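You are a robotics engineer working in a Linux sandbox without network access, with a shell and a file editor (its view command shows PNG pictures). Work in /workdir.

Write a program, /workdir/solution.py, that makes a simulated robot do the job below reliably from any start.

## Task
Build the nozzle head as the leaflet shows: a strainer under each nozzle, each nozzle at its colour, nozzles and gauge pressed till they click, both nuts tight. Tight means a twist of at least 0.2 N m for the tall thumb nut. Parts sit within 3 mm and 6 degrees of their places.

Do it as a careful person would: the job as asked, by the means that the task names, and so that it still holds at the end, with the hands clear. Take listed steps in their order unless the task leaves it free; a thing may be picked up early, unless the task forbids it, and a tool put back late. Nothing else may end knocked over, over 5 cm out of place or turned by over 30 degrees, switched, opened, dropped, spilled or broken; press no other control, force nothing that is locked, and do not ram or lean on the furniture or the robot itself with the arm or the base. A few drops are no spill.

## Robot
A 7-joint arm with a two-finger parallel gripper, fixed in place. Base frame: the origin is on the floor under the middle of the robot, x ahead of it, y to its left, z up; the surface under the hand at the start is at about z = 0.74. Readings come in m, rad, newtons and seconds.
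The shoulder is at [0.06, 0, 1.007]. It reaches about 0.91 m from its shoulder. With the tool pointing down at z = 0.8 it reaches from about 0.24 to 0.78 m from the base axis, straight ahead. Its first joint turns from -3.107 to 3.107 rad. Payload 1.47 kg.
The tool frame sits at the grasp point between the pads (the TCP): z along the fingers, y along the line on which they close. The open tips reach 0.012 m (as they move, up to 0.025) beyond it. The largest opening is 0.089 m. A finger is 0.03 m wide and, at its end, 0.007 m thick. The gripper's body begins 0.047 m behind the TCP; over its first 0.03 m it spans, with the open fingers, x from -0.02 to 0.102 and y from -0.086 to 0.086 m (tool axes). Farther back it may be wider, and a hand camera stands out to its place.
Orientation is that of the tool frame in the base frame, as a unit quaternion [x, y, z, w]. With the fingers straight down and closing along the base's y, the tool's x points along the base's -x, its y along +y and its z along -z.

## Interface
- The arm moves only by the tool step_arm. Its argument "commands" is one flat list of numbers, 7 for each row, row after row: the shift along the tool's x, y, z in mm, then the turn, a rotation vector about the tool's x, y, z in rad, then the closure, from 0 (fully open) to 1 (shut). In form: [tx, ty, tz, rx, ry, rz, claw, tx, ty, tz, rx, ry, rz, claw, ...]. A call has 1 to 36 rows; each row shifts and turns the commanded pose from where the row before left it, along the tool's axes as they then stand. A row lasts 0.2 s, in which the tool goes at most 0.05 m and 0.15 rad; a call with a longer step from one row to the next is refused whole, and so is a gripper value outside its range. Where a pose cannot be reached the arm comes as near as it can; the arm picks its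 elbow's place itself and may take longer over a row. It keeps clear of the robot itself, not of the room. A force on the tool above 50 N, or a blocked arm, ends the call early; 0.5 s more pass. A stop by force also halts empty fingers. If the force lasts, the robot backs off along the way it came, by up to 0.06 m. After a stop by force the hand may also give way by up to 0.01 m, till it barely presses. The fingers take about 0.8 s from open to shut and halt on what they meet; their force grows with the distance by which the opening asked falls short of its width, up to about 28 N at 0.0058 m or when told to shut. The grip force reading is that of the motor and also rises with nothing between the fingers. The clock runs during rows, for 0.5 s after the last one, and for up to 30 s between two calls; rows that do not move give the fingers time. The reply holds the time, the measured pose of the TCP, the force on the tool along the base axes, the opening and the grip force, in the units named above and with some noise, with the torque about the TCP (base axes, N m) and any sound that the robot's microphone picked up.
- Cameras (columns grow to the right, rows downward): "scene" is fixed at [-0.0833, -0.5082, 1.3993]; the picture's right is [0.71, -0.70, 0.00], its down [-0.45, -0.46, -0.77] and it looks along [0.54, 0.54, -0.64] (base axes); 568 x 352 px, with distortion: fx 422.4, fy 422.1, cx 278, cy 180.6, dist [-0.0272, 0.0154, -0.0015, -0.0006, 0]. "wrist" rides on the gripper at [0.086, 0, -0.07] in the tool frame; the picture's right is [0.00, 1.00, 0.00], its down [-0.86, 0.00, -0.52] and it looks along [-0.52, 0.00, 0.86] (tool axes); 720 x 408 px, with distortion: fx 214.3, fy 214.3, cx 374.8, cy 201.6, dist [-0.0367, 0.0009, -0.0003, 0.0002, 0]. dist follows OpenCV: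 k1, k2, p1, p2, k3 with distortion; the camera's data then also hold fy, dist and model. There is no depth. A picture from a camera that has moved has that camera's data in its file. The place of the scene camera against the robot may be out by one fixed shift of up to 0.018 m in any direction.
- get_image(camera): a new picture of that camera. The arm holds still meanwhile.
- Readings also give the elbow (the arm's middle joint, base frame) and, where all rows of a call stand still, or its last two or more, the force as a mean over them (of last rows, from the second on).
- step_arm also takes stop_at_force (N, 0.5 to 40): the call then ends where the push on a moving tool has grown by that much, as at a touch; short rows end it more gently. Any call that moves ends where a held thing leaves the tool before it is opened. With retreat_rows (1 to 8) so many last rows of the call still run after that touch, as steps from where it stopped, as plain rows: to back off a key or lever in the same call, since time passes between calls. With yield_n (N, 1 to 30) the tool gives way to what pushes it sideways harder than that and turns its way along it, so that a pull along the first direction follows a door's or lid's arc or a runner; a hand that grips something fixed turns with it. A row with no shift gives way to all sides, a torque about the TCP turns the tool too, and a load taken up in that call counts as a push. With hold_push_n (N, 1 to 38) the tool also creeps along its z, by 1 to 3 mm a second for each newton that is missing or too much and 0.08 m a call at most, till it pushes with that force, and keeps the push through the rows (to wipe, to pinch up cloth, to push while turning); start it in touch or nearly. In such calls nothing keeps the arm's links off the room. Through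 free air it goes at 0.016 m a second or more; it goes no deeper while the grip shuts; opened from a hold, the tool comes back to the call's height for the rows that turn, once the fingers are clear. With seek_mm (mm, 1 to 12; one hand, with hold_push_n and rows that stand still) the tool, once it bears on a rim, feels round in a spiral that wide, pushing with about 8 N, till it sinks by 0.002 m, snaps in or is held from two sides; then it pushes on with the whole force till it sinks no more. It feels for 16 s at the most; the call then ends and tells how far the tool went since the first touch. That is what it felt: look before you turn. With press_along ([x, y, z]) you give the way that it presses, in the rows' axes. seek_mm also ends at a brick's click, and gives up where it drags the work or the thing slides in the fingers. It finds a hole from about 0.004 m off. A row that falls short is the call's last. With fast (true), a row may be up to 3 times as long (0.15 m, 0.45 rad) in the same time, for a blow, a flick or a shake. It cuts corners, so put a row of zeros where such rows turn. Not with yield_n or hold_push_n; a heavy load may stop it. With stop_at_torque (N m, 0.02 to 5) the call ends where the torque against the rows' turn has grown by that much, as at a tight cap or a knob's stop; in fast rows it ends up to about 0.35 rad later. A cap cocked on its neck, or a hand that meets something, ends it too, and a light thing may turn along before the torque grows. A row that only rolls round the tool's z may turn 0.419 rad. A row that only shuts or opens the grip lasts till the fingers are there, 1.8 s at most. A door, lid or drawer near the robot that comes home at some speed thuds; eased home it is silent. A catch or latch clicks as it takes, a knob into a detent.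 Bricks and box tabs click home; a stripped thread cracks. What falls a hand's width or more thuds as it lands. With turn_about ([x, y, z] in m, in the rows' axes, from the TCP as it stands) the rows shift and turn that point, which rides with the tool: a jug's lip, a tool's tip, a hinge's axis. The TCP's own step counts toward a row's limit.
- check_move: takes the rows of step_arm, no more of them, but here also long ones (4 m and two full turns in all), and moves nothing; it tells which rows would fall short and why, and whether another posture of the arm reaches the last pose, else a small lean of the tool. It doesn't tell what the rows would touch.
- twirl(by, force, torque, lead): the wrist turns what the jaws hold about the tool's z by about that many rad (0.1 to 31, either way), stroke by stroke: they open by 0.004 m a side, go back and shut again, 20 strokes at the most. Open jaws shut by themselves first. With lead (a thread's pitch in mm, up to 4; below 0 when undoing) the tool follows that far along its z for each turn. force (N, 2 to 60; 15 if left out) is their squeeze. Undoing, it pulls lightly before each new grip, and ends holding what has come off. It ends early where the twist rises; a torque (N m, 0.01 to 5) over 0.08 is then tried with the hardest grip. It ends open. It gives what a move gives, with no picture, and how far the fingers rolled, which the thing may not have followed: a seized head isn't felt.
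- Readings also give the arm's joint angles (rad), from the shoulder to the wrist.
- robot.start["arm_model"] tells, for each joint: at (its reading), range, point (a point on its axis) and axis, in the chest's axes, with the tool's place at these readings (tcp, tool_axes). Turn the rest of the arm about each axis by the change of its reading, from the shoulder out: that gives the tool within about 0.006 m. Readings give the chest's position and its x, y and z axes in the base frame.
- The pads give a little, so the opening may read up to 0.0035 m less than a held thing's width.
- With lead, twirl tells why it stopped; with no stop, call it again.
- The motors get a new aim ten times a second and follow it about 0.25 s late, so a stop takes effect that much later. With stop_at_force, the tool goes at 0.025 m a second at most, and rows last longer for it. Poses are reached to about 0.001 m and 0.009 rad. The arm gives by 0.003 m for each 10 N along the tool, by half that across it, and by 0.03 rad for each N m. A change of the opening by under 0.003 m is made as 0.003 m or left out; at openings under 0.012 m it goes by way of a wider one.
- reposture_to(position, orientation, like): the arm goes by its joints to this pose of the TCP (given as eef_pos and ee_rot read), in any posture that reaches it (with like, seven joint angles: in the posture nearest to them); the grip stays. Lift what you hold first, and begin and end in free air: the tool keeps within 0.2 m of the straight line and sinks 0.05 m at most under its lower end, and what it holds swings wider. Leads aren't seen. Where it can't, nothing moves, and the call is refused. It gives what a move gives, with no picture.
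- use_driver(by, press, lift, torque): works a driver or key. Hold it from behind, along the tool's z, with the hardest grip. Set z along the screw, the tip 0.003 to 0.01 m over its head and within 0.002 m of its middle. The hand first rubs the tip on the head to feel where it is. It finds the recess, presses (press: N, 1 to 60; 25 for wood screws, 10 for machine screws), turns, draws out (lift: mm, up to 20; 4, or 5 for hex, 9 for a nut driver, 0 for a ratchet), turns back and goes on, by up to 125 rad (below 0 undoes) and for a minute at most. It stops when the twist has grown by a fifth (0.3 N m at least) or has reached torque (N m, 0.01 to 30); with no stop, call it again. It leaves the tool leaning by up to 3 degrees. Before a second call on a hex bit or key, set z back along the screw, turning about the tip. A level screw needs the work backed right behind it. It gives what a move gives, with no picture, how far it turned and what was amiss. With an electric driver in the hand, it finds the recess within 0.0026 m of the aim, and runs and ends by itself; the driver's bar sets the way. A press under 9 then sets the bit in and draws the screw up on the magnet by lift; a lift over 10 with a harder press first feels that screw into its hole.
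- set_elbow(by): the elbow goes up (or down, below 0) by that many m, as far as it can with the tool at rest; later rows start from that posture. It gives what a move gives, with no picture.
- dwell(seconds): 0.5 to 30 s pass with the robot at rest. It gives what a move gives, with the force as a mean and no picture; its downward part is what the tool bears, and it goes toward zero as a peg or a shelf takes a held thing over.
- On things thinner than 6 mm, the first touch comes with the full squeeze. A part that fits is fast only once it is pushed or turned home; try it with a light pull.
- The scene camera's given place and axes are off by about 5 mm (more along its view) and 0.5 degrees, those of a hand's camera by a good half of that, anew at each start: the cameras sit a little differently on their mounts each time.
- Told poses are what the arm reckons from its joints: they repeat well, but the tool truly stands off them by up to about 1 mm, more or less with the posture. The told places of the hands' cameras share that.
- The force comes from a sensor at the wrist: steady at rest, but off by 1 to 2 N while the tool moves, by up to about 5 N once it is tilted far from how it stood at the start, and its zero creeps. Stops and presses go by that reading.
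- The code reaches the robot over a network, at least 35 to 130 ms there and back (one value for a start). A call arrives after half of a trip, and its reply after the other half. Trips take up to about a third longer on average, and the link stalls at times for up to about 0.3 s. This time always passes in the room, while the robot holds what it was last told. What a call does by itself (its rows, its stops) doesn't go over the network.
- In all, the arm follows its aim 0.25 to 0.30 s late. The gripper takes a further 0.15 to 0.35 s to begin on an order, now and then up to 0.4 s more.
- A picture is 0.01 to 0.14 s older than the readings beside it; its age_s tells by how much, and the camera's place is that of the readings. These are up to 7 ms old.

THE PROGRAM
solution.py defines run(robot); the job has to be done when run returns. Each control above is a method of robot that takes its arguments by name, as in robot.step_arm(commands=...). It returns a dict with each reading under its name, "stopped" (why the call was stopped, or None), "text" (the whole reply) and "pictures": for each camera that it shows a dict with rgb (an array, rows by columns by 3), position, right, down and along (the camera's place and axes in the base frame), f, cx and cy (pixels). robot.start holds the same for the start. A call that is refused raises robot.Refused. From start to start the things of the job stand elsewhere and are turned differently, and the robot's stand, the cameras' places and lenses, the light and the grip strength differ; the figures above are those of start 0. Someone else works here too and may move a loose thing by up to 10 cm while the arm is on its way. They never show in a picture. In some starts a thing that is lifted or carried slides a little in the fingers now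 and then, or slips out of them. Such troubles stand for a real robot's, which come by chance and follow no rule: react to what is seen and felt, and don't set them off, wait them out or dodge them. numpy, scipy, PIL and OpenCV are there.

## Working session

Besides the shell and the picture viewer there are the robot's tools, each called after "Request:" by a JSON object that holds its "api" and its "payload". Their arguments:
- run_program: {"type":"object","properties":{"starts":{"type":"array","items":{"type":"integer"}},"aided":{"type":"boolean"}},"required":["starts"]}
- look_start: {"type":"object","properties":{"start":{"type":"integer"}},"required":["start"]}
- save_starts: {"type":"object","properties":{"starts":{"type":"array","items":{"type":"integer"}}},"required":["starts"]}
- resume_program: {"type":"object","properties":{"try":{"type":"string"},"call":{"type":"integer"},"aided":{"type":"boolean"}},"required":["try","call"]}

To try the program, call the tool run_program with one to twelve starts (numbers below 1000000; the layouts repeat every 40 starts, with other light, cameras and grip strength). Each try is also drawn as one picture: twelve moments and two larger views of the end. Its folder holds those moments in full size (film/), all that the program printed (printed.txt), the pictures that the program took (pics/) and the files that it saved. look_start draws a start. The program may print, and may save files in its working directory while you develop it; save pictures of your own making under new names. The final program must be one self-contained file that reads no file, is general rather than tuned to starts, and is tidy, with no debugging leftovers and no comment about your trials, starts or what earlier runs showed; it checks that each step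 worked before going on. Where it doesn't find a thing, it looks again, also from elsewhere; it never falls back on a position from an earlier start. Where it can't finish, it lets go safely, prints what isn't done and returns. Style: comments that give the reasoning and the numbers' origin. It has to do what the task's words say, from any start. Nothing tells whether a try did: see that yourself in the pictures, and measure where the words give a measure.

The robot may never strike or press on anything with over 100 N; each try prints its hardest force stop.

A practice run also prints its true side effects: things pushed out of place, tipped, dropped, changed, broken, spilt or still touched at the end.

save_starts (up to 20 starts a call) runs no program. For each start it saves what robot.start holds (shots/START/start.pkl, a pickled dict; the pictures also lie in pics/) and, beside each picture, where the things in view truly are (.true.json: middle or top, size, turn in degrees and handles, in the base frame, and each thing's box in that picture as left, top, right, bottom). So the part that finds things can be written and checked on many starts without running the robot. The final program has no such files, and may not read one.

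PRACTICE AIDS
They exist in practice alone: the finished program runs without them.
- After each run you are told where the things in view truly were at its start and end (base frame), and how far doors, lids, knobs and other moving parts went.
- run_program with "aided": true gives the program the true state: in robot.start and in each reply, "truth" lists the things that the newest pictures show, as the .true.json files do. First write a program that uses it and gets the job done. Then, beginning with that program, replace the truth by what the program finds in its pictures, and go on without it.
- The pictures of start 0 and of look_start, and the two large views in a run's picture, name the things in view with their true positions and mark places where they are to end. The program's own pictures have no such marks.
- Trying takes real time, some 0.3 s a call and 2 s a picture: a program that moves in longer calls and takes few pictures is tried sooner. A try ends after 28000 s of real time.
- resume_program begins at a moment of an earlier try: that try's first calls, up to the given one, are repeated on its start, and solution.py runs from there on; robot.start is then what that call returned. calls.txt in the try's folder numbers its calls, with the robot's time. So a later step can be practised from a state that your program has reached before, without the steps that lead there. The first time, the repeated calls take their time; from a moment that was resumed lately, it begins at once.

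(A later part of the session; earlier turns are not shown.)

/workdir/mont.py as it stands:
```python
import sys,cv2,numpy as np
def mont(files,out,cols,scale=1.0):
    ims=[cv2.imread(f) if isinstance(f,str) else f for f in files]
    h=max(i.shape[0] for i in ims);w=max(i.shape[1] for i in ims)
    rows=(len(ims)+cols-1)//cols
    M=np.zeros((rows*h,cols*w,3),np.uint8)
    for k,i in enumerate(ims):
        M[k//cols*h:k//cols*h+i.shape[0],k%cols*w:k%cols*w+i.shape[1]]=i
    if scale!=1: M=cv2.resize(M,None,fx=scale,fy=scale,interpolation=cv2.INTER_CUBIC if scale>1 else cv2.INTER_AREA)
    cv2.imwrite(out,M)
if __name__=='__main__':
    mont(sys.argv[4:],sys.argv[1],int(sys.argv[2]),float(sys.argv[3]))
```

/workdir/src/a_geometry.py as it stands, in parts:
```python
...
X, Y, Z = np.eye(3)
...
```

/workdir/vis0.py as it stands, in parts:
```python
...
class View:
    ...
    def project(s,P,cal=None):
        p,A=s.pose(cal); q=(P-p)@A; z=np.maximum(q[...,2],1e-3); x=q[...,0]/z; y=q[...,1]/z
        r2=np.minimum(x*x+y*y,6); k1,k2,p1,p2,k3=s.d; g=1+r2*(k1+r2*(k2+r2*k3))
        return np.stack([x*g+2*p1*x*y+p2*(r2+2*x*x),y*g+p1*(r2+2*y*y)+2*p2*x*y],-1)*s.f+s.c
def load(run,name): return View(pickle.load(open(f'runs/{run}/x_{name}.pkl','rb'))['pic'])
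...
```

Request:
{"api": "run_program", "payload": {"starts": [1,6,17,19,20,26,28,35,36,39], "aided": true}}

```text
start 1: the program crashed; ended at 0 s after 0 calls; force stops 0; side effects: none; picture: runs/016_start1/film.png
truly, at the start (base frame, m): manifold bar middle [0.353, 0.4, 0.776], turned 48.0 degrees; thimble strainer middle [0.267, 0.761, 0.753], turned -91.0 degrees; thimble strainer middle [0.166, 0.575, 0.753], turned -31.0 degrees; thimble strainer middle [0.33, 0.626, 0.753], turned -37.0 degrees; thimble strainer middle [0.351, 0.697, 0.753], turned -118.0 degrees; keeper plate middle [0.594, 0.303, 0.756], turned -58.0 degrees; green nozzle middle [0.155, 0.493, 0.751], turned -79.0 degrees; red nozzle middle [0.054, 0.658, 0.751], turned 67.0 degrees; blue nozzle middle [0.238, 0.559, 0.751], turned -105.0 degrees; yellow nozzle middle [0.075, 0.593, 0.761], turned -76.0 degrees; tall thumb nut middle [0.44, 0.219, 0.753], turned 0.0 degrees; tall thumb nut middle [0.465, 0.169, 0.753], turned -135.0 degrees; test gauge middle [0.548, 0.044, 0.76], turned 153.0 degrees
truly, at the end (base frame, m): manifold bar middle [0.353, 0.4, 0.776], turned 48.0 degrees; thimble strainer middle [0.267, 0.761, 0.753], turned -91.0 degrees; thimble strainer middle [0.166, 0.575, 0.753], turned -31.0 degrees; thimble strainer middle [0.33, 0.626, 0.753], turned -37.0 degrees; thimble strainer middle [0.351, 0.697, 0.753], turned -118.0 degrees; keeper plate middle [0.594, 0.303, 0.756], turned -58.0 degrees; green nozzle middle [0.155, 0.493, 0.751], turned -79.0 degrees; red nozzle middle [0.054, 0.658, 0.751], turned 67.0 degrees; blue nozzle middle [0.238, 0.559, 0.751], turned -105.0 degrees; yellow nozzle middle [0.075, 0.593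, 0.761], turned -76.0 degrees; tall thumb nut middle [0.44, 0.219, 0.753], turned 0.0 degrees; tall thumb nut middle [0.465, 0.169, 0.753], turned -135.0 degrees; test gauge middle [0.548, 0.044, 0.76], turned 153.0 degrees
Traceback (most recent call last):
  File "solution.py", line 322, in run
    L=tr['leaflet']; LP=shift(from_base(L['centre']))@turn(Z,deg(L['yaw'])); LS=Shape(box(0,(-210,210),(-80,97),(-133,133)))
      ~~^^^^^^^^^^^
KeyError: 'leaflet'

start 6: the program crashed; ended at 0 s after 0 calls; force stops 0; side effects: none; picture: runs/016_start6/film.png
truly, at the start (base frame, m): manifold bar middle [0.379, 0.401, 0.776], turned -139.0 degrees; thimble strainer middle [0.23, 0.769, 0.753], turned -53.0 degrees; thimble strainer middle [0.243, 0.665, 0.761], turned -45.0 degrees; thimble strainer middle [0.35, 0.58, 0.753], turned -46.0 degrees; thimble strainer middle [0.339, 0.53, 0.753], turned 68.0 degrees; keeper plate middle [0.72, 0.285, 0.756], turned -57.0 degrees; green nozzle middle [0.206, 0.557, 0.751], turned -8.0 degrees; red nozzle middle [0.16, 0.739, 0.751], turned 9.0 degrees; blue nozzle middle [0.271, 0.515, 0.751], turned -44.0 degrees; yellow nozzle middle [0.188, 0.479, 0.751], turned -155.0 degrees; tall thumb nut middle [0.499, 0.401, 0.753], turned -87.0 degrees; tall thumb nut middle [0.518, 0.201, 0.753], turned 118.0 degrees; test gauge middle [0.575, 0.049, 0.76], turned 45.0 degrees; strainer block middle [0.258, 0.65, 0.748], turned -45.0 degrees
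truly, at the end (base frame, m): manifold bar middle [0.379, 0.401, 0.776], turned -139.0 degrees; thimble strainer middle [0.23, 0.769, 0.753], turned -53.0 degrees; thimble strainer middle [0.243, 0.665, 0.761], turned -45.0 degrees; thimble strainer middle [0.35, 0.58, 0.753], turned -46.0 degrees; thimble strainer middle [0.339, 0.53, 0.753], turned 68.0 degrees; keeper plate middle [0.72, 0.285, 0.756], turned -57.0 degrees; green nozzle middle [0.206, 0.557, 0.751], turned -8.0 degrees; red nozzle middle [0.16, 0.739, 0.751], turned 9.0 degrees; blue nozzle middle [0.271, 0.515, 0.751], turned -44.0 degrees; yellow nozzle middle [0.188, 0.479, 0.751], turned -155.0 degrees; tall thumb nut middle [0.499, 0.401, 0.753], turned -87.0 degrees; tall thumb nut middle [0.518, 0.201, 0.753], turned 118.0 degrees; test gauge middle [0.575, 0.049, 0.76], turned 45.0 degrees; strainer block middle [0.258, 0.65, 0.748], turned -45.0 degrees
Traceback (most recent call last):
  File "solution.py", line 322, in run
    L=tr['leaflet']; LP=shift(from_base(L['centre']))@turn(Z,deg(L['yaw'])); LS=Shape(box(0,(-210,210),(-80,97),(-133,133)))
      ~~^^^^^^^^^^^
KeyError: 'leaflet'

start 17: the program crashed; ended at 0 s after 0 calls; force stops 0; side effects: none; picture: runs/016_start17/film.png
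truly, at the start (base frame, m): manifold bar middle [0.363, 0.458, 0.776], turned -169.0 degrees; thimble strainer middle [0.118, 0.785, 0.753], turned -11.0 degrees; thimble strainer middle [0.18, 0.649, 0.761], turned -40.0 degrees; thimble strainer middle [0.306, 0.792, 0.753], turned -157.0 degrees; thimble strainer middle [0.311, 0.632, 0.753], turned 162.0 degrees; keeper plate middle [0.612, 0.362, 0.756], turned -61.0 degrees; green nozzle middle [0.122, 0.589, 0.761], turned -48.0 degrees; red nozzle middle [0.091, 0.557, 0.751], turned 143.0 degrees; blue nozzle middle [0.155, 0.411, 0.761], turned -14.0 degrees; yellow nozzle middle [0.002, 0.561, 0.751], turned 55.0 degrees; tall thumb nut middle [0.399, 0.285, 0.753], turned 61.0 degrees; tall thumb nut middle [0.543, 0.263, 0.753], turned -173.0 degrees; test gauge middle [0.43, 0.228, 0.76], turned -37.0 degrees; strainer block middle [0.196, 0.636, 0.748], turned -40.0 degrees
truly, at the end (base frame, m): manifold bar middle [0.363, 0.458, 0.776], turned -169.0 degrees; thimble strainer middle [0.118, 0.785, 0.753], turned -11.0 degrees; thimble strainer middle [0.18, 0.649, 0.761], turned -40.0 degrees; thimble strainer middle [0.306, 0.792, 0.753], turned -157.0 degrees; thimble strainer middle [0.311, 0.632, 0.753], turned 162.0 degrees; keeper plate middle [0.612, 0.362, 0.756], turned -61.0 degrees; green nozzle middle [0.122, 0.589, 0.761], turned -48.0 degrees; red nozzle middle [0.091, 0.557, 0.751], turned 143.0 degrees; blue nozzle middle [0.155, 0.411, 0.761], turned -14.0 degrees; yellow nozzle middle [0.002, 0.561, 0.751], turned 55.0 degrees; tall thumb nut middle [0.399, 0.285, 0.753], turned 61.0 degrees; tall thumb nut middle [0.543, 0.263, 0.753], turned -173.0 degrees; test gauge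 middle [0.43, 0.228, 0.76], turned -37.0 degrees; strainer block middle [0.196, 0.636, 0.748], turned -40.0 degrees
Traceback (most recent call last):
  File "solution.py", line 322, in run
    L=tr['leaflet']; LP=shift(from_base(L['centre']))@turn(Z,deg(L['yaw'])); LS=Shape(box(0,(-210,210),(-80,97),(-133,133)))
      ~~^^^^^^^^^^^
KeyError: 'leaflet'

start 19: the program ran to its end; ended at 79 s after 62 calls; force stops 0; side effects: none; picture: runs/016_start19/film.png
truly, at the start (base frame, m): manifold bar middle [0.414, 0.11, 0.776], turned 18.0 degrees; thimble strainer middle [0.594, 0.471, 0.753], turned -158.0 degrees; thimble strainer middle [0.468, 0.412, 0.753], turned -55.0 degrees; thimble strainer middle [0.476, 0.445, 0.753], turned 25.0 degrees; thimble strainer middle [0.575, 0.26, 0.753], turned -3.0 degrees; keeper plate middle [0.564, -0.131, 0.756], turned -106.0 degrees; green nozzle middle [0.351, 0.251, 0.751], turned -123.0 degrees; red nozzle middle [0.595, 0.567, 0.751], turned -165.0 degrees; blue nozzle middle [0.369, 0.325, 0.751], turned 52.0 degrees; yellow nozzle middle [0.355, 0.489, 0.751], turned 142.0 degrees; tall thumb nut middle [0.411, -0.053, 0.753], turned -82.0 degrees; tall thumb nut middle [0.423, -0.104, 0.753], turned -136.0 degrees; test gauge middle [0.342, -0.205, 0.76], turned -118.0 degrees; leaflet middle [0.736, 0.125, 0.873], turned -92.0 degrees
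truly, at the end (base frame, m): manifold bar middle [0.414, 0.11, 0.776], turned 18.0 degrees; thimble strainer middle [0.594, 0.471, 0.753], turned -158.0 degrees; thimble strainer middle [0.468, 0.412, 0.753], turned -55.0 degrees; thimble strainer middle [0.476, 0.445, 0.753], turned 25.0 degrees; thimble strainer middle [0.575, 0.26, 0.753], turned -3.0 degrees; keeper plate middle [0.564, -0.131, 0.756], turned -106.0 degrees; green nozzle middle [0.351, 0.251, 0.751], turned -123.0 degrees; red nozzle middle [0.595, 0.567, 0.751], turned -165.0 degrees; blue nozzle middle [0.369, 0.325, 0.751], turned 52.0 degrees; yellow nozzle middle [0.355, 0.489, 0.751], turned 142.0 degrees; tall thumb nut middle [0.411, -0.053, 0.753], turned -82.0 degrees; tall thumb nut middle [0.423, -0.104, 0.753], turned -136.0 degrees; test gauge middle [0.342, -0.205, 0.76], turned -118.0 degrees
19 23

start 20: the program ran to its end; ended at 88 s after 65 calls; force stops 0; side effects: none; picture: runs/016_start20/film.png
truly, at the start (base frame, m): manifold bar middle [0.388, 0.422, 0.776], turned -56.0 degrees; thimble strainer middle [0.15, 0.763, 0.753], turned -87.0 degrees; thimble strainer middle [0.391, 0.67, 0.753], turned -155.0 degrees; thimble strainer middle [0.339, 0.643, 0.753], turned 17.0 degrees; thimble strainer middle [0.232, 0.595, 0.761], turned -45.0 degrees; keeper plate middle [0.591, 0.226, 0.756], turned -46.0 degrees; green nozzle middle [0.118, 0.425, 0.751], turned 171.0 degrees; red nozzle middle [0.11, 0.617, 0.751], turned -12.0 degrees; blue nozzle middle [0.22, 0.389, 0.751], turned -150.0 degrees; yellow nozzle middle [0.009, 0.488, 0.751], turned 63.0 degrees; tall thumb nut middle [0.321, 0.195, 0.753], turned 99.0 degrees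; tall thumb nut middle [0.408, 0.104, 0.753], turned 148.0 degrees; test gauge middle [0.513, -0.019, 0.76], turned 10.0 degrees; gauge block middle [0.513, 0.047, 0.751], turned -56.0 degrees; keeper plate rest middle [0.591, 0.226, 0.746], turned -46.0 degrees; leaflet middle [0.576, 0.499, 0.873], turned -46.0 degrees
truly, at the end (base frame, m): manifold bar middle [0.388, 0.422, 0.776], turned -56.0 degrees; thimble strainer middle [0.15, 0.763, 0.753], turned -87.0 degrees; thimble strainer middle [0.339, 0.643, 0.753], turned 17.0 degrees; thimble strainer middle [0.232, 0.595, 0.761], turned -45.0 degrees; keeper plate middle [0.591, 0.226, 0.756], turned -46.0 degrees; green nozzle middle [0.118, 0.425, 0.751], turned 171.0 degrees; red nozzle middle [0.11, 0.617, 0.751], turned -12.0 degrees; blue nozzle middle [0.22, 0.389, 0.751], turned -150.0 degrees; yellow nozzle middle [0.009, 0.488, 0.751], turned 63.0 degrees; tall thumb nut middle [0.321, 0.195, 0.753], turned 99.0 degrees; tall thumb nut middle [0.408, 0.104, 0.753], turned 148.0 degrees; test gauge middle [0.513, -0.019, 0.76], turned 10.0 degrees; strainer block middle [0.188, 0.64, 0.748], turned -45.0 degrees
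20 24

start 26: the program ran to its end; ended at 76 s after 60 calls; force stops 0; side effects: none; picture: runs/016_start26/film.png
truly, at the start (base frame, m): manifold bar middle [0.408, 0.159, 0.776], turned 28.0 degrees; thimble strainer middle [0.43, 0.563, 0.753], turned 17.0 degrees; thimble strainer middle [0.387, 0.389, 0.753], turned 153.0 degrees; thimble strainer middle [0.374, 0.431, 0.753], turned 156.0 degrees; thimble strainer middle [0.546, 0.415, 0.753], turned 161.0 degrees; keeper plate middle [0.469, -0.089, 0.756], turned -68.0 degrees; green nozzle middle [0.255, 0.322, 0.751], turned -146.0 degrees; red nozzle middle [0.422, 0.62, 0.751], turned -55.0 degrees; blue nozzle middle [0.344, 0.309, 0.751], turned 105.0 degrees; yellow nozzle middle [0.298, 0.48, 0.751], turned -17.0 degrees; tall thumb nut middle [0.373, 0.012, 0.753], turned 173.0 degrees; tall thumb nut middle [0.266, -0.075, 0.753], turned -103.0 degrees; test gauge middle [0.275, -0.196, 0.754], turned 161.0 degrees; leaflet middle [0.681, 0.177, 0.873], turned -92.0 degrees; strainer block middle [0.485, 0.47, 0.748], turned -90.0 degrees
truly, at the end (base frame, m): manifold bar middle [0.408, 0.159, 0.776], turned 28.0 degrees; thimble strainer middle [0.43, 0.563, 0.753], turned 17.0 degrees; thimble strainer middle [0.387, 0.389, 0.753], turned 153.0 degrees; thimble strainer middle [0.374, 0.431, 0.753], turned 156.0 degrees; thimble strainer middle [0.546, 0.415, 0.753], turned 161.0 degrees; keeper plate middle [0.469, -0.089, 0.756], turned -68.0 degrees; green nozzle middle [0.255, 0.322, 0.751], turned -146.0 degrees; red nozzle middle [0.422, 0.62, 0.751], turned -55.0 degrees; blue nozzle middle [0.344, 0.309, 0.751], turned 105.0 degrees; yellow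 nozzle middle [0.298, 0.48, 0.751], turned -17.0 degrees; tall thumb nut middle [0.373, 0.012, 0.753], turned 173.0 degrees; tall thumb nut middle [0.266, -0.075, 0.753], turned -103.0 degrees; test gauge middle [0.275, -0.196, 0.754], turned 161.0 degrees
26 22

start 28: the program crashed; ended at 0 s after 0 calls; force stops 0; side effects: none; picture: runs/016_start28/film.png
truly, at the start (base frame, m): manifold bar middle [0.245, 0.454, 0.776], turned 27.0 degrees; thimble strainer middle [0.021, 0.71, 0.753], turned -92.0 degrees; thimble strainer middle [0.099, 0.615, 0.753], turned 15.0 degrees; thimble strainer middle [0.256, 0.712, 0.753], turned -47.0 degrees; thimble strainer middle [0.19, 0.692, 0.753], turned 58.0 degrees; keeper plate middle [0.507, 0.393, 0.756], turned -57.0 degrees; green nozzle middle [0.152, 0.573, 0.751], turned -111.0 degrees; red nozzle middle [-0.02, 0.763, 0.751], turned -154.0 degrees; blue nozzle middle [0.072, 0.559, 0.751], turned -163.0 degrees; yellow nozzle middle [0.029, 0.645, 0.751], turned -70.0 degrees; tall thumb nut middle [0.317, 0.342, 0.753], turned 179.0 degrees; tall thumb nut middle [0.306, 0.265, 0.753], turned -116.0 degrees; test gauge middle [0.344, 0.143, 0.76], turned -42.0 degrees
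truly, at the end (base frame, m): manifold bar middle [0.245, 0.454, 0.776], turned 27.0 degrees; thimble strainer middle [0.021, 0.71, 0.753], turned -92.0 degrees; thimble strainer middle [0.099, 0.615, 0.753], turned 15.0 degrees; thimble strainer middle [0.256, 0.712, 0.753], turned -47.0 degrees; thimble strainer middle [0.19, 0.692, 0.753], turned 58.0 degrees; keeper plate middle [0.507, 0.393, 0.756], turned -57.0 degrees; green nozzle middle [0.152, 0.573, 0.751], turned -111.0 degrees; red nozzle middle [-0.02, 0.763, 0.751], turned -154.0 degrees; blue nozzle middle [0.072, 0.559, 0.751], turned -163.0 degrees; yellow nozzle middle [0.029, 0.645, 0.751], turned -70.0 degrees; tall thumb nut middle [0.317, 0.342, 0.753], turned 179.0 degrees; tall thumb nut middle [0.306, 0.265, 0.753], turned -116.0 degrees; test gauge middle [0.344, 0.143, 0.76], turned -42.0 degrees
Traceback (most recent call last):
  File "solution.py", line 322, in run
    L=tr['leaflet']; LP=shift(from_base(L['centre']))@turn(Z,deg(L['yaw'])); LS=Shape(box(0,(-210,210),(-80,97),(-133,133)))
      ~~^^^^^^^^^^^
KeyError: 'leaflet'

start 35: the program ran to its end; ended at 78 s after 60 calls; force stops 0; side effects: none; picture: runs/016_start35/film.png
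truly, at the start (base frame, m): manifold bar middle [0.372, 0.043, 0.776], turned 178.0 degrees; thimble strainer middle [0.355, 0.603, 0.753], turned -28.0 degrees; thimble strainer middle [0.649, 0.423, 0.753], turned -116.0 degrees; thimble strainer middle [0.558, 0.44, 0.753], turned 112.0 degrees; thimble strainer middle [0.405, 0.341, 0.753], turned -137.0 degrees; keeper plate middle [0.477, -0.197, 0.756], turned -86.0 degrees; green nozzle middle [0.431, 0.277, 0.751], turned -67.0 degrees; red nozzle middle [0.365, 0.451, 0.751], turned -76.0 degrees; blue nozzle middle [0.286, 0.175, 0.751], turned -162.0 degrees; yellow nozzle middle [0.302, 0.333, 0.751], turned 134.0 degrees; tall thumb nut middle [0.333, -0.044, 0.753], turned -51.0 degrees; tall thumb nut middle [0.405, -0.044, 0.753], turned -112.0 degrees; test gauge middle [0.265, -0.168, 0.76], turned -42.0 degrees; leaflet middle [0.647, 0.148, 0.873], turned -92.0 degrees; keeper plate rest middle [0.477, -0.197, 0.746], turned -86.0 degrees; gauge block middle [0.365, -0.21, 0.751], turned -90.0 degrees
truly, at the end (base frame, m): manifold bar middle [0.372, 0.043, 0.776], turned 178.0 degrees; thimble strainer middle [0.355, 0.603, 0.753], turned -28.0 degrees; thimble strainer middle [0.649, 0.423, 0.753], turned -116.0 degrees; thimble strainer middle [0.558, 0.44, 0.753], turned 112.0 degrees; thimble strainer middle [0.405, 0.341, 0.753], turned -137.0 degrees; keeper plate middle [0.477, -0.197, 0.756], turned -86.0 degrees; green nozzle middle [0.431, 0.277, 0.751], turned -67.0 degrees; red nozzle middle [0.365, 0.451, 0.751], turned -76.0 degrees; blue nozzle middle [0.286, 0.175, 0.751], turned -162.0 degrees; yellow nozzle middle [0.302, 0.333, 0.751], turned 134.0 degrees; tall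 thumb nut middle [0.333, -0.044, 0.753], turned -51.0 degrees; tall thumb nut middle [0.405, -0.044, 0.753], turned -112.0 degrees; test gauge middle [0.265, -0.168, 0.76], turned -42.0 degrees
35 22

start 36: the program crashed; ended at 0 s after 0 calls; force stops 0; side effects: none; picture: runs/016_start36/film.png
truly, at the start (base frame, m): manifold bar middle [0.5, 0.154, 0.776], turned 126.0 degrees; thimble strainer middle [0.728, 0.482, 0.753], turned -73.0 degrees; thimble strainer middle [0.52, 0.414, 0.753], turned 38.0 degrees; thimble strainer middle [0.516, 0.461, 0.753], turned 18.0 degrees; thimble strainer middle [0.473, 0.396, 0.753], turned -46.0 degrees; keeper plate middle [0.589, -0.159, 0.756], turned -92.0 degrees; green nozzle middle [0.443, 0.47, 0.751], turned 59.0 degrees; red nozzle middle [0.623, 0.573, 0.751], turned 40.0 degrees; blue nozzle middle [0.438, 0.338, 0.751], turned -79.0 degrees; yellow nozzle middle [0.355, 0.475, 0.751], turned 40.0 degrees; tall thumb nut middle [0.502, -0.023, 0.753], turned -28.0 degrees; tall thumb nut middle [0.36, -0.114, 0.753], turned 147.0 degrees; test gauge middle [0.447, -0.291, 0.76], turned -27.0 degrees
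truly, at the end (base frame, m): manifold bar middle [0.5, 0.154, 0.776], turned 126.0 degrees; thimble strainer middle [0.728, 0.482, 0.753], turned -73.0 degrees; thimble strainer middle [0.52, 0.414, 0.753], turned 38.0 degrees; thimble strainer middle [0.516, 0.461, 0.753], turned 18.0 degrees; thimble strainer middle [0.473, 0.396, 0.753], turned -46.0 degrees; keeper plate middle [0.589, -0.159, 0.756], turned -92.0 degrees; green nozzle middle [0.443, 0.47, 0.751], turned 59.0 degrees; red nozzle middle [0.623, 0.573, 0.751], turned 40.0 degrees; blue nozzle middle [0.438, 0.338, 0.751], turned -79.0 degrees; yellow nozzle middle [0.355, 0.475, 0.751], turned 40.0 degrees; tall thumb nut middle [0.502, -0.023, 0.753], turned -28.0 degrees; tall thumb nut middle [0.36, -0.114, 0.753], turned 147.0 degrees; test gauge middle [0.447, -0.291, 0.76], turned -27.0 degrees
Traceback (most recent call last):
  File "solution.py", line 322, in run
    L=tr['leaflet']; LP=shift(from_base(L['centre']))@turn(Z,deg(L['yaw'])); LS=Shape(box(0,(-210,210),(-80,97),(-133,133)))
      ~~^^^^^^^^^^^
KeyError: 'leaflet'

start 39: the program crashed; ended at 70 s after 58 calls; force stops 1, the hardest at 62 N; side effects: none; picture: runs/016_start39/film.png
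truly, at the start (base frame, m): manifold bar middle [0.441, 0.033, 0.776], turned -104.0 degrees; thimble strainer middle [0.471, 0.469, 0.753], turned -3.0 degrees; thimble strainer middle [0.402, 0.381, 0.753], turned 171.0 degrees; thimble strainer middle [0.548, 0.28, 0.753], turned 82.0 degrees; thimble strainer middle [0.419, 0.313, 0.753], turned 151.0 degrees; keeper plate middle [0.542, -0.273, 0.756], turned -100.0 degrees; green nozzle middle [0.365, 0.298, 0.761], turned -84.0 degrees; red nozzle middle [0.294, 0.433, 0.751], turned -9.0 degrees; blue nozzle middle [0.306, 0.26, 0.751], turned -73.0 degrees; yellow nozzle middle [0.246, 0.317, 0.751], turned -31.0 degrees; tall thumb nut middle [0.316, 0.028, 0.753], turned 102.0 degrees; tall thumb nut middle [0.385, -0.175, 0.753], turned 5.0 degrees; test gauge middle [0.34, -0.349, 0.754], turned 41.0 degrees; leaflet middle [0.708, 0.032, 0.873], turned -90.0 degrees; keeper plate rest middle [0.542, -0.273, 0.746], turned -100.0 degrees
truly, at the end (base frame, m): manifold bar middle [0.441, 0.033, 0.776], turned -104.0 degrees; thimble strainer middle [0.471, 0.469, 0.753], turned -3.0 degrees; thimble strainer middle [0.402, 0.381, 0.753], turned 171.0 degrees; thimble strainer middle [0.548, 0.28, 0.753], turned 82.0 degrees; thimble strainer middle [0.419, 0.313, 0.753], turned 151.0 degrees; keeper plate middle [0.542, -0.273, 0.756], turned -100.0 degrees; green nozzle middle [0.365, 0.298, 0.761], turned -84.0 degrees; red nozzle middle [0.294, 0.433, 0.751], turned -9.0 degrees; blue nozzle middle [0.306, 0.26, 0.751], turned -73.0 degrees; yellow nozzle middle [0.246, 0.317, 0.751], turned -31.0 degrees; tall thumb nut middle [0.316, 0.028, 0.753], turned 102.0 degrees; tall thumb nut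 middle [0.385, -0.175, 0.753], turned 5.0 degrees; test gauge middle [0.34, -0.349, 0.754], turned 41.0 degrees
Traceback (most recent call last):
  File "solution.py", line 339, in run
    visit('s2',turn(Z,th)@shift([600,0,150])@hand_down(-np.pi/2),10)
    ~~~~~^^^^^^^^^^^^^^^^^^^^^^^^^^^^^^^^^^^^^^^^^^^^^^^^^^^^^^^^^^^
  File "solution.py", line 331, in visit
    arm.swing(q[0],pose); r=robot.get_image(camera='wrist')
    ~~~~~~~~~^^^^^^^^^^^
  File "solution.py", line 311, in swing
    raise Trouble("a move was cut short")
<run_path>.Trouble: a move was cut short
```

```bash
cd /workdir; ls -d runs/*/survey.pkl
```

```text
runs/016_start19/survey.pkl
runs/016_start20/survey.pkl
runs/016_start26/survey.pkl
runs/016_start35/survey.pkl
```

```bash
cd /workdir && tail -5 runs/016_start39/calls.txt; ls runs/016_start39/film runs/016_start39/pics | tr '\n' ' '; python3 - <<'E'
import glob,json
from mont import mont
f=sorted(glob.glob('runs/016_start39/film/*'))
p=sorted(glob.glob('runs/016_start39/pics/*wrist.png'))
mont(f[-4:],'v/a.png',2,1)
for x in p[-3:]: print(x,json.load(open(x[:-3]+'json'))['position'])
E
```

```text
54 65.1 s reposture_to
55 66.7 s reposture_to
56 66.8 s get_image
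57 68.5 s reposture_to
58 70.1 s reposture_to
runs/016_start39/film: 00_0s.png 01_7s.png 02_13s.png 03_25s.png 04_30s.png 05_36s.png 06_42s.png 07_48s.png 08_53s.png 09_65s.png 10_70s.png 11_70s.png  runs/016_start39/pics: 000_scene.json 000_scene.png 000_wrist.json 000_wrist.png 005_wrist.json 005_wrist.png 007_wrist.json 007_wrist.png 009_wrist.json 009_wrist.png 011_wrist.json 011_wrist.png 014_wrist.json 014_wrist.png 016_wrist.json 016_wrist.png 018_wrist.json 018_wrist.png 020_wrist.json 020_wrist.png 023_wrist.json 023_wrist.png 025_wrist.json 025_wrist.png 027_wrist.json 027_wrist.png 032_wrist.json 032_wrist.png 034_wrist.json 034_wrist.png 037_wrist.json 037_wrist.png 040_wrist.json 040_wrist.png 045_wrist.json 045_wrist.png 048_wrist.json 048_wrist.png 052_wrist.json 052_wrist.png 060_wrist.json 060_wrist.png 063_wrist.json 063_wrist.png 067_wrist.json 067_wrist.png runs/016_start39/pics/060_wrist.png [0.4882, 0.4289, 0.96]
runs/016_start39/pics/063_wrist.png [0.3424, 0.5355, 0.96]
runs/016_start39/pics/067_wrist.png [0.1735, 0.5948, 0.9589]
```

View /workdir/v/a.png

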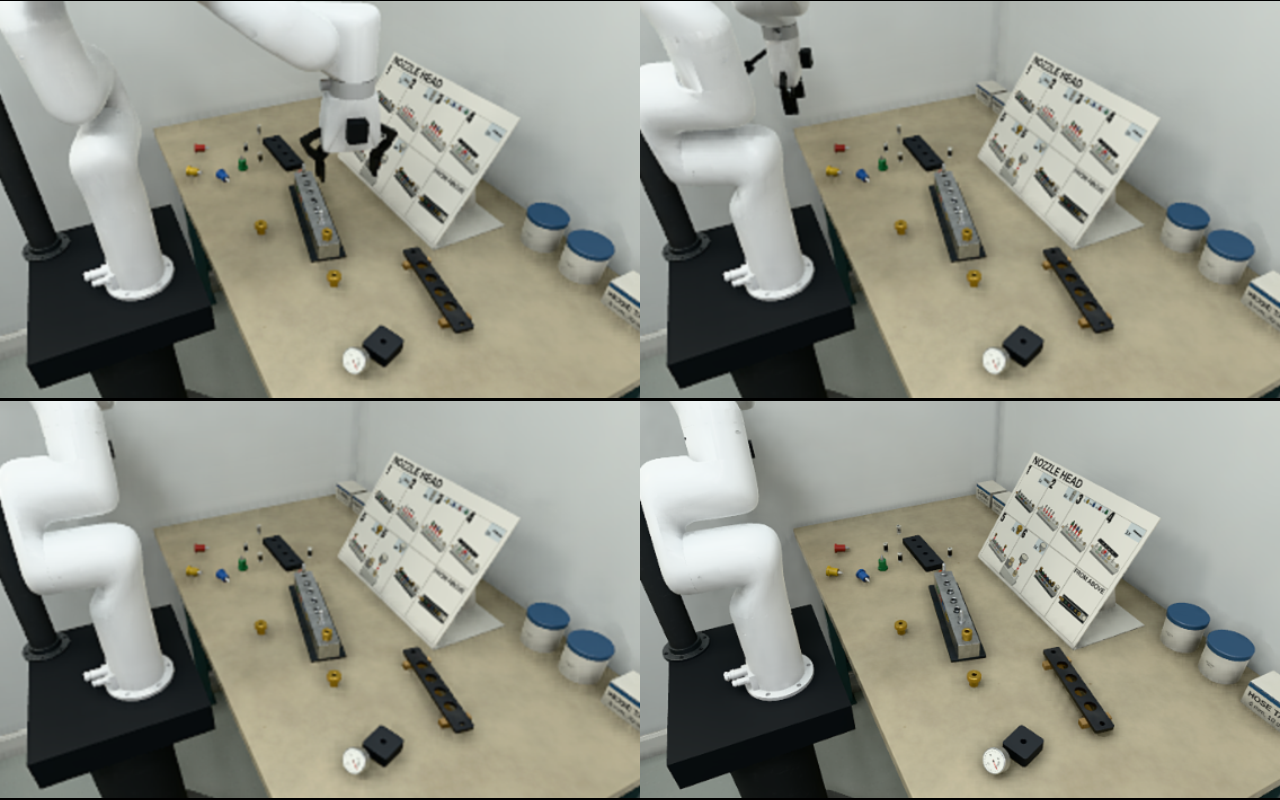

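```bash
cd /workdir
cat > t4.py <<'E'
import pickle,numpy as np,cv2
from vis0 import View
from mont import mont
ims=[]
for s in (20,35):
    D=pickle.load(open(f'runs/016_start{s}/survey.pkl','rb'))
    xs=np.arange(-.25,1.15,.002); ys=np.arange(1.15,-.65,-.002); X,Y=np.meshgrid(xs,ys); P=np.dstack([X,Y,0*X+.74])
    acc=np.zeros(P.shape); W=np.zeros(X.shape)
    for d in D['views']:
        v=View(d['pic']); u=v.project(P).astype(np.float32); im=cv2.remap(v.rgb,u[...,0],u[...,1],cv2.INTER_LINEAR)
        q=(P-v.p0)@v.A0
        w=(u[...,0]>2)*(u[...,0]<717)*(u[...,1]>2)*(u[...,1]<232)*(q[...,2]>0)*(np.abs(q[...,0]/q[...,2])<2.2)/np.linalg.norm(P-v.p0,axis=2)**12
        acc+=im*w[...,None]; W+=w
    ims.append((acc/np.maximum(W,1e-9)[...,None])[...,::-1].astype(np.uint8))
mont(ims,'v/a.png',2)
T=pickle.load(open('truth0.pkl','rb'))
for s in range(40):
    L=[t for t in T[s] if t['name']=='leaflet']
    if not L: print(s,'-',end='; '); continue
    L=L[0]; a=np.radians(L['yaw']); u=np.array([np.cos(a),np.sin(a)]); n=np.array([-u[1],u[0]]); c=np.array(L['centre'][:2])
    o=np.array([.06,0])-c
    pts=np.array([t['centre'][:2] for t in T[s] if 'nozzle' in t['name'] or 'thimble' in t['name'] or 'gauge' in t['name']])-c
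    print(s,L['yaw'],round(o@u,2),round(o@n,2),'|',round((pts@u).min(),2),round((pts@u).max(),2),round((pts@n).max(),2),end='; ')
E
python3 t4.py
```

```text
0 -90.0 0.06 -0.72 | -0.38 0.36 -0.17; 1 -; 2 -; 3 -92.0 0.16 -0.63 | -0.34 0.31 -0.07; 4 -; 5 -; 6 -; 7 -; 8 -; 9 -; 10 -; 11 -90.0 0.1 -0.72 | -0.41 0.36 -0.19; 12 -; 13 -81.0 0.03 -0.72 | -0.39 0.29 -0.09; 14 -; 15 -; 16 -92.0 0.01 -0.64 | -0.43 0.35 -0.11; 17 -; 18 -; 19 -92.0 0.15 -0.67 | -0.44 0.34 -0.15; 20 -46.0 0.0 -0.72 | -0.49 0.33 -0.01; 21 -; 22 -84.0 0.06 -0.73 | -0.43 0.34 -0.03; 23 -; 24 -; 25 -; 26 -92.0 0.2 -0.61 | -0.43 0.39 -0.14; 27 -; 28 -; 29 -45.0 -0.07 -0.73 | -0.5 0.33 -0.01; 30 -40.0 0.07 -0.73 | -0.43 0.28 -0.03; 31 -; 32 -45.0 0.06 -0.73 | -0.37 0.31 0.02; 33 -; 34 -; 35 -92.0 0.17 -0.58 | -0.44 0.37 -0.01; 36 -; 37 -93.0 0.11 -0.67 | -0.42 0.35 -0.17; 38 -99.0 0.11 -0.69 | -0.38 0.41 -0.13; 39 -90.0 0.03 -0.65 | -0.44 0.38 -0.16; 
```

View /workdir/v/a.png

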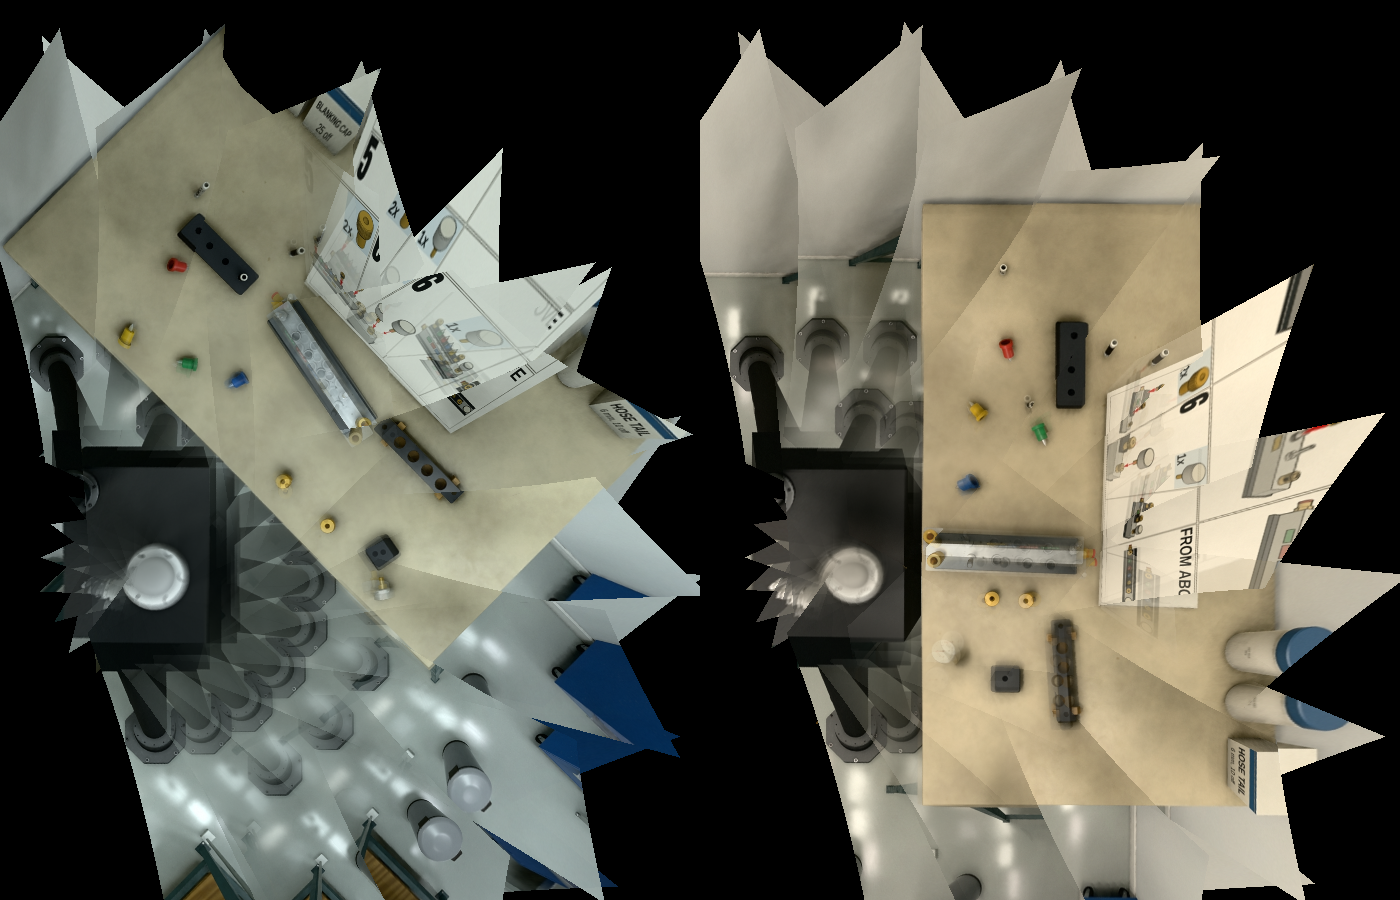

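```bash
cd /workdir && cat > t5.py <<'E'
import pickle,numpy as np,cv2
from vis0 import View
T=pickle.load(open('truth0.pkl','rb'))
def feat(c): c=np.log(c.astype(float)+4); return np.stack([c[...,0]-c[...,1],c[...,2]-c[...,1],c.mean(-1)],-1)
def tab(pic,s):
    v=View(pic); C=np.array([t['centre'] for t in T[s] if t['name']!='leaflet']); rng=np.random.default_rng(0)
    w=rng.dirichlet(np.ones(len(C))*.15,3000); P=w@C; P[:,2]=.74
    u=v.project(P); q=(P-v.p0)@v.A0; ok=(u[:,0]>0)&(u[:,0]<719)&(u[:,1]>0)&(u[:,1]<232)&(q[:,2]>0)&(abs(q[:,0]/q[:,2])<2.2)
    if ok.sum()<100: return None
    u=u[ok].astype(int); return np.median(feat(v.rgb[u[:,1],u[:,0]]),0)
for s in (19,20,26,35):
    D=pickle.load(open(f'runs/016_start{s}/survey.pkl','rb'))
    F=np.array([f for f in (tab(d['pic'],s) for d in D['views']) if f is not None]); print(s,len(F),F.min(0).round(2),np.median(F,0).round(2),F.max(0).round(2))
F=np.array([f for f in (tab(pickle.load(open(f'shots/{s}/start.pkl','rb'))['pictures']['wrist'],s) for s in range(40)) if f is not None]); print(len(F),F.min(0).round(2),np.median(F,0).round(2),F.max(0).round(2))
from mont import mont
D=pickle.load(open(f'runs/016_start26/survey.pkl','rb'))['views']
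mont([D[i]['pic']['rgb'][...,::-1] for i in (0,2,4,6,11,12)],'v/a.png',2)
E
python3 t5.py
```

```text
19 13 [ 0.07 -0.21  4.72] [ 0.08 -0.19  4.94] [ 0.09 -0.16  5.03]
20 14 [-0.01 -0.19  4.82] [ 0.   -0.18  4.95] [ 0.   -0.15  5.13]
26 11 [ 0.   -0.16  4.97] [ 0.02 -0.14  5.04] [ 0.02 -0.12  5.12]
35 13 [ 0.09 -0.28  4.91] [ 0.1  -0.26  4.97] [ 0.11 -0.24  5.13]
37 [-0.01 -0.29  4.74] [ 0.05 -0.18  4.93] [ 0.17 -0.11  5.16]
```

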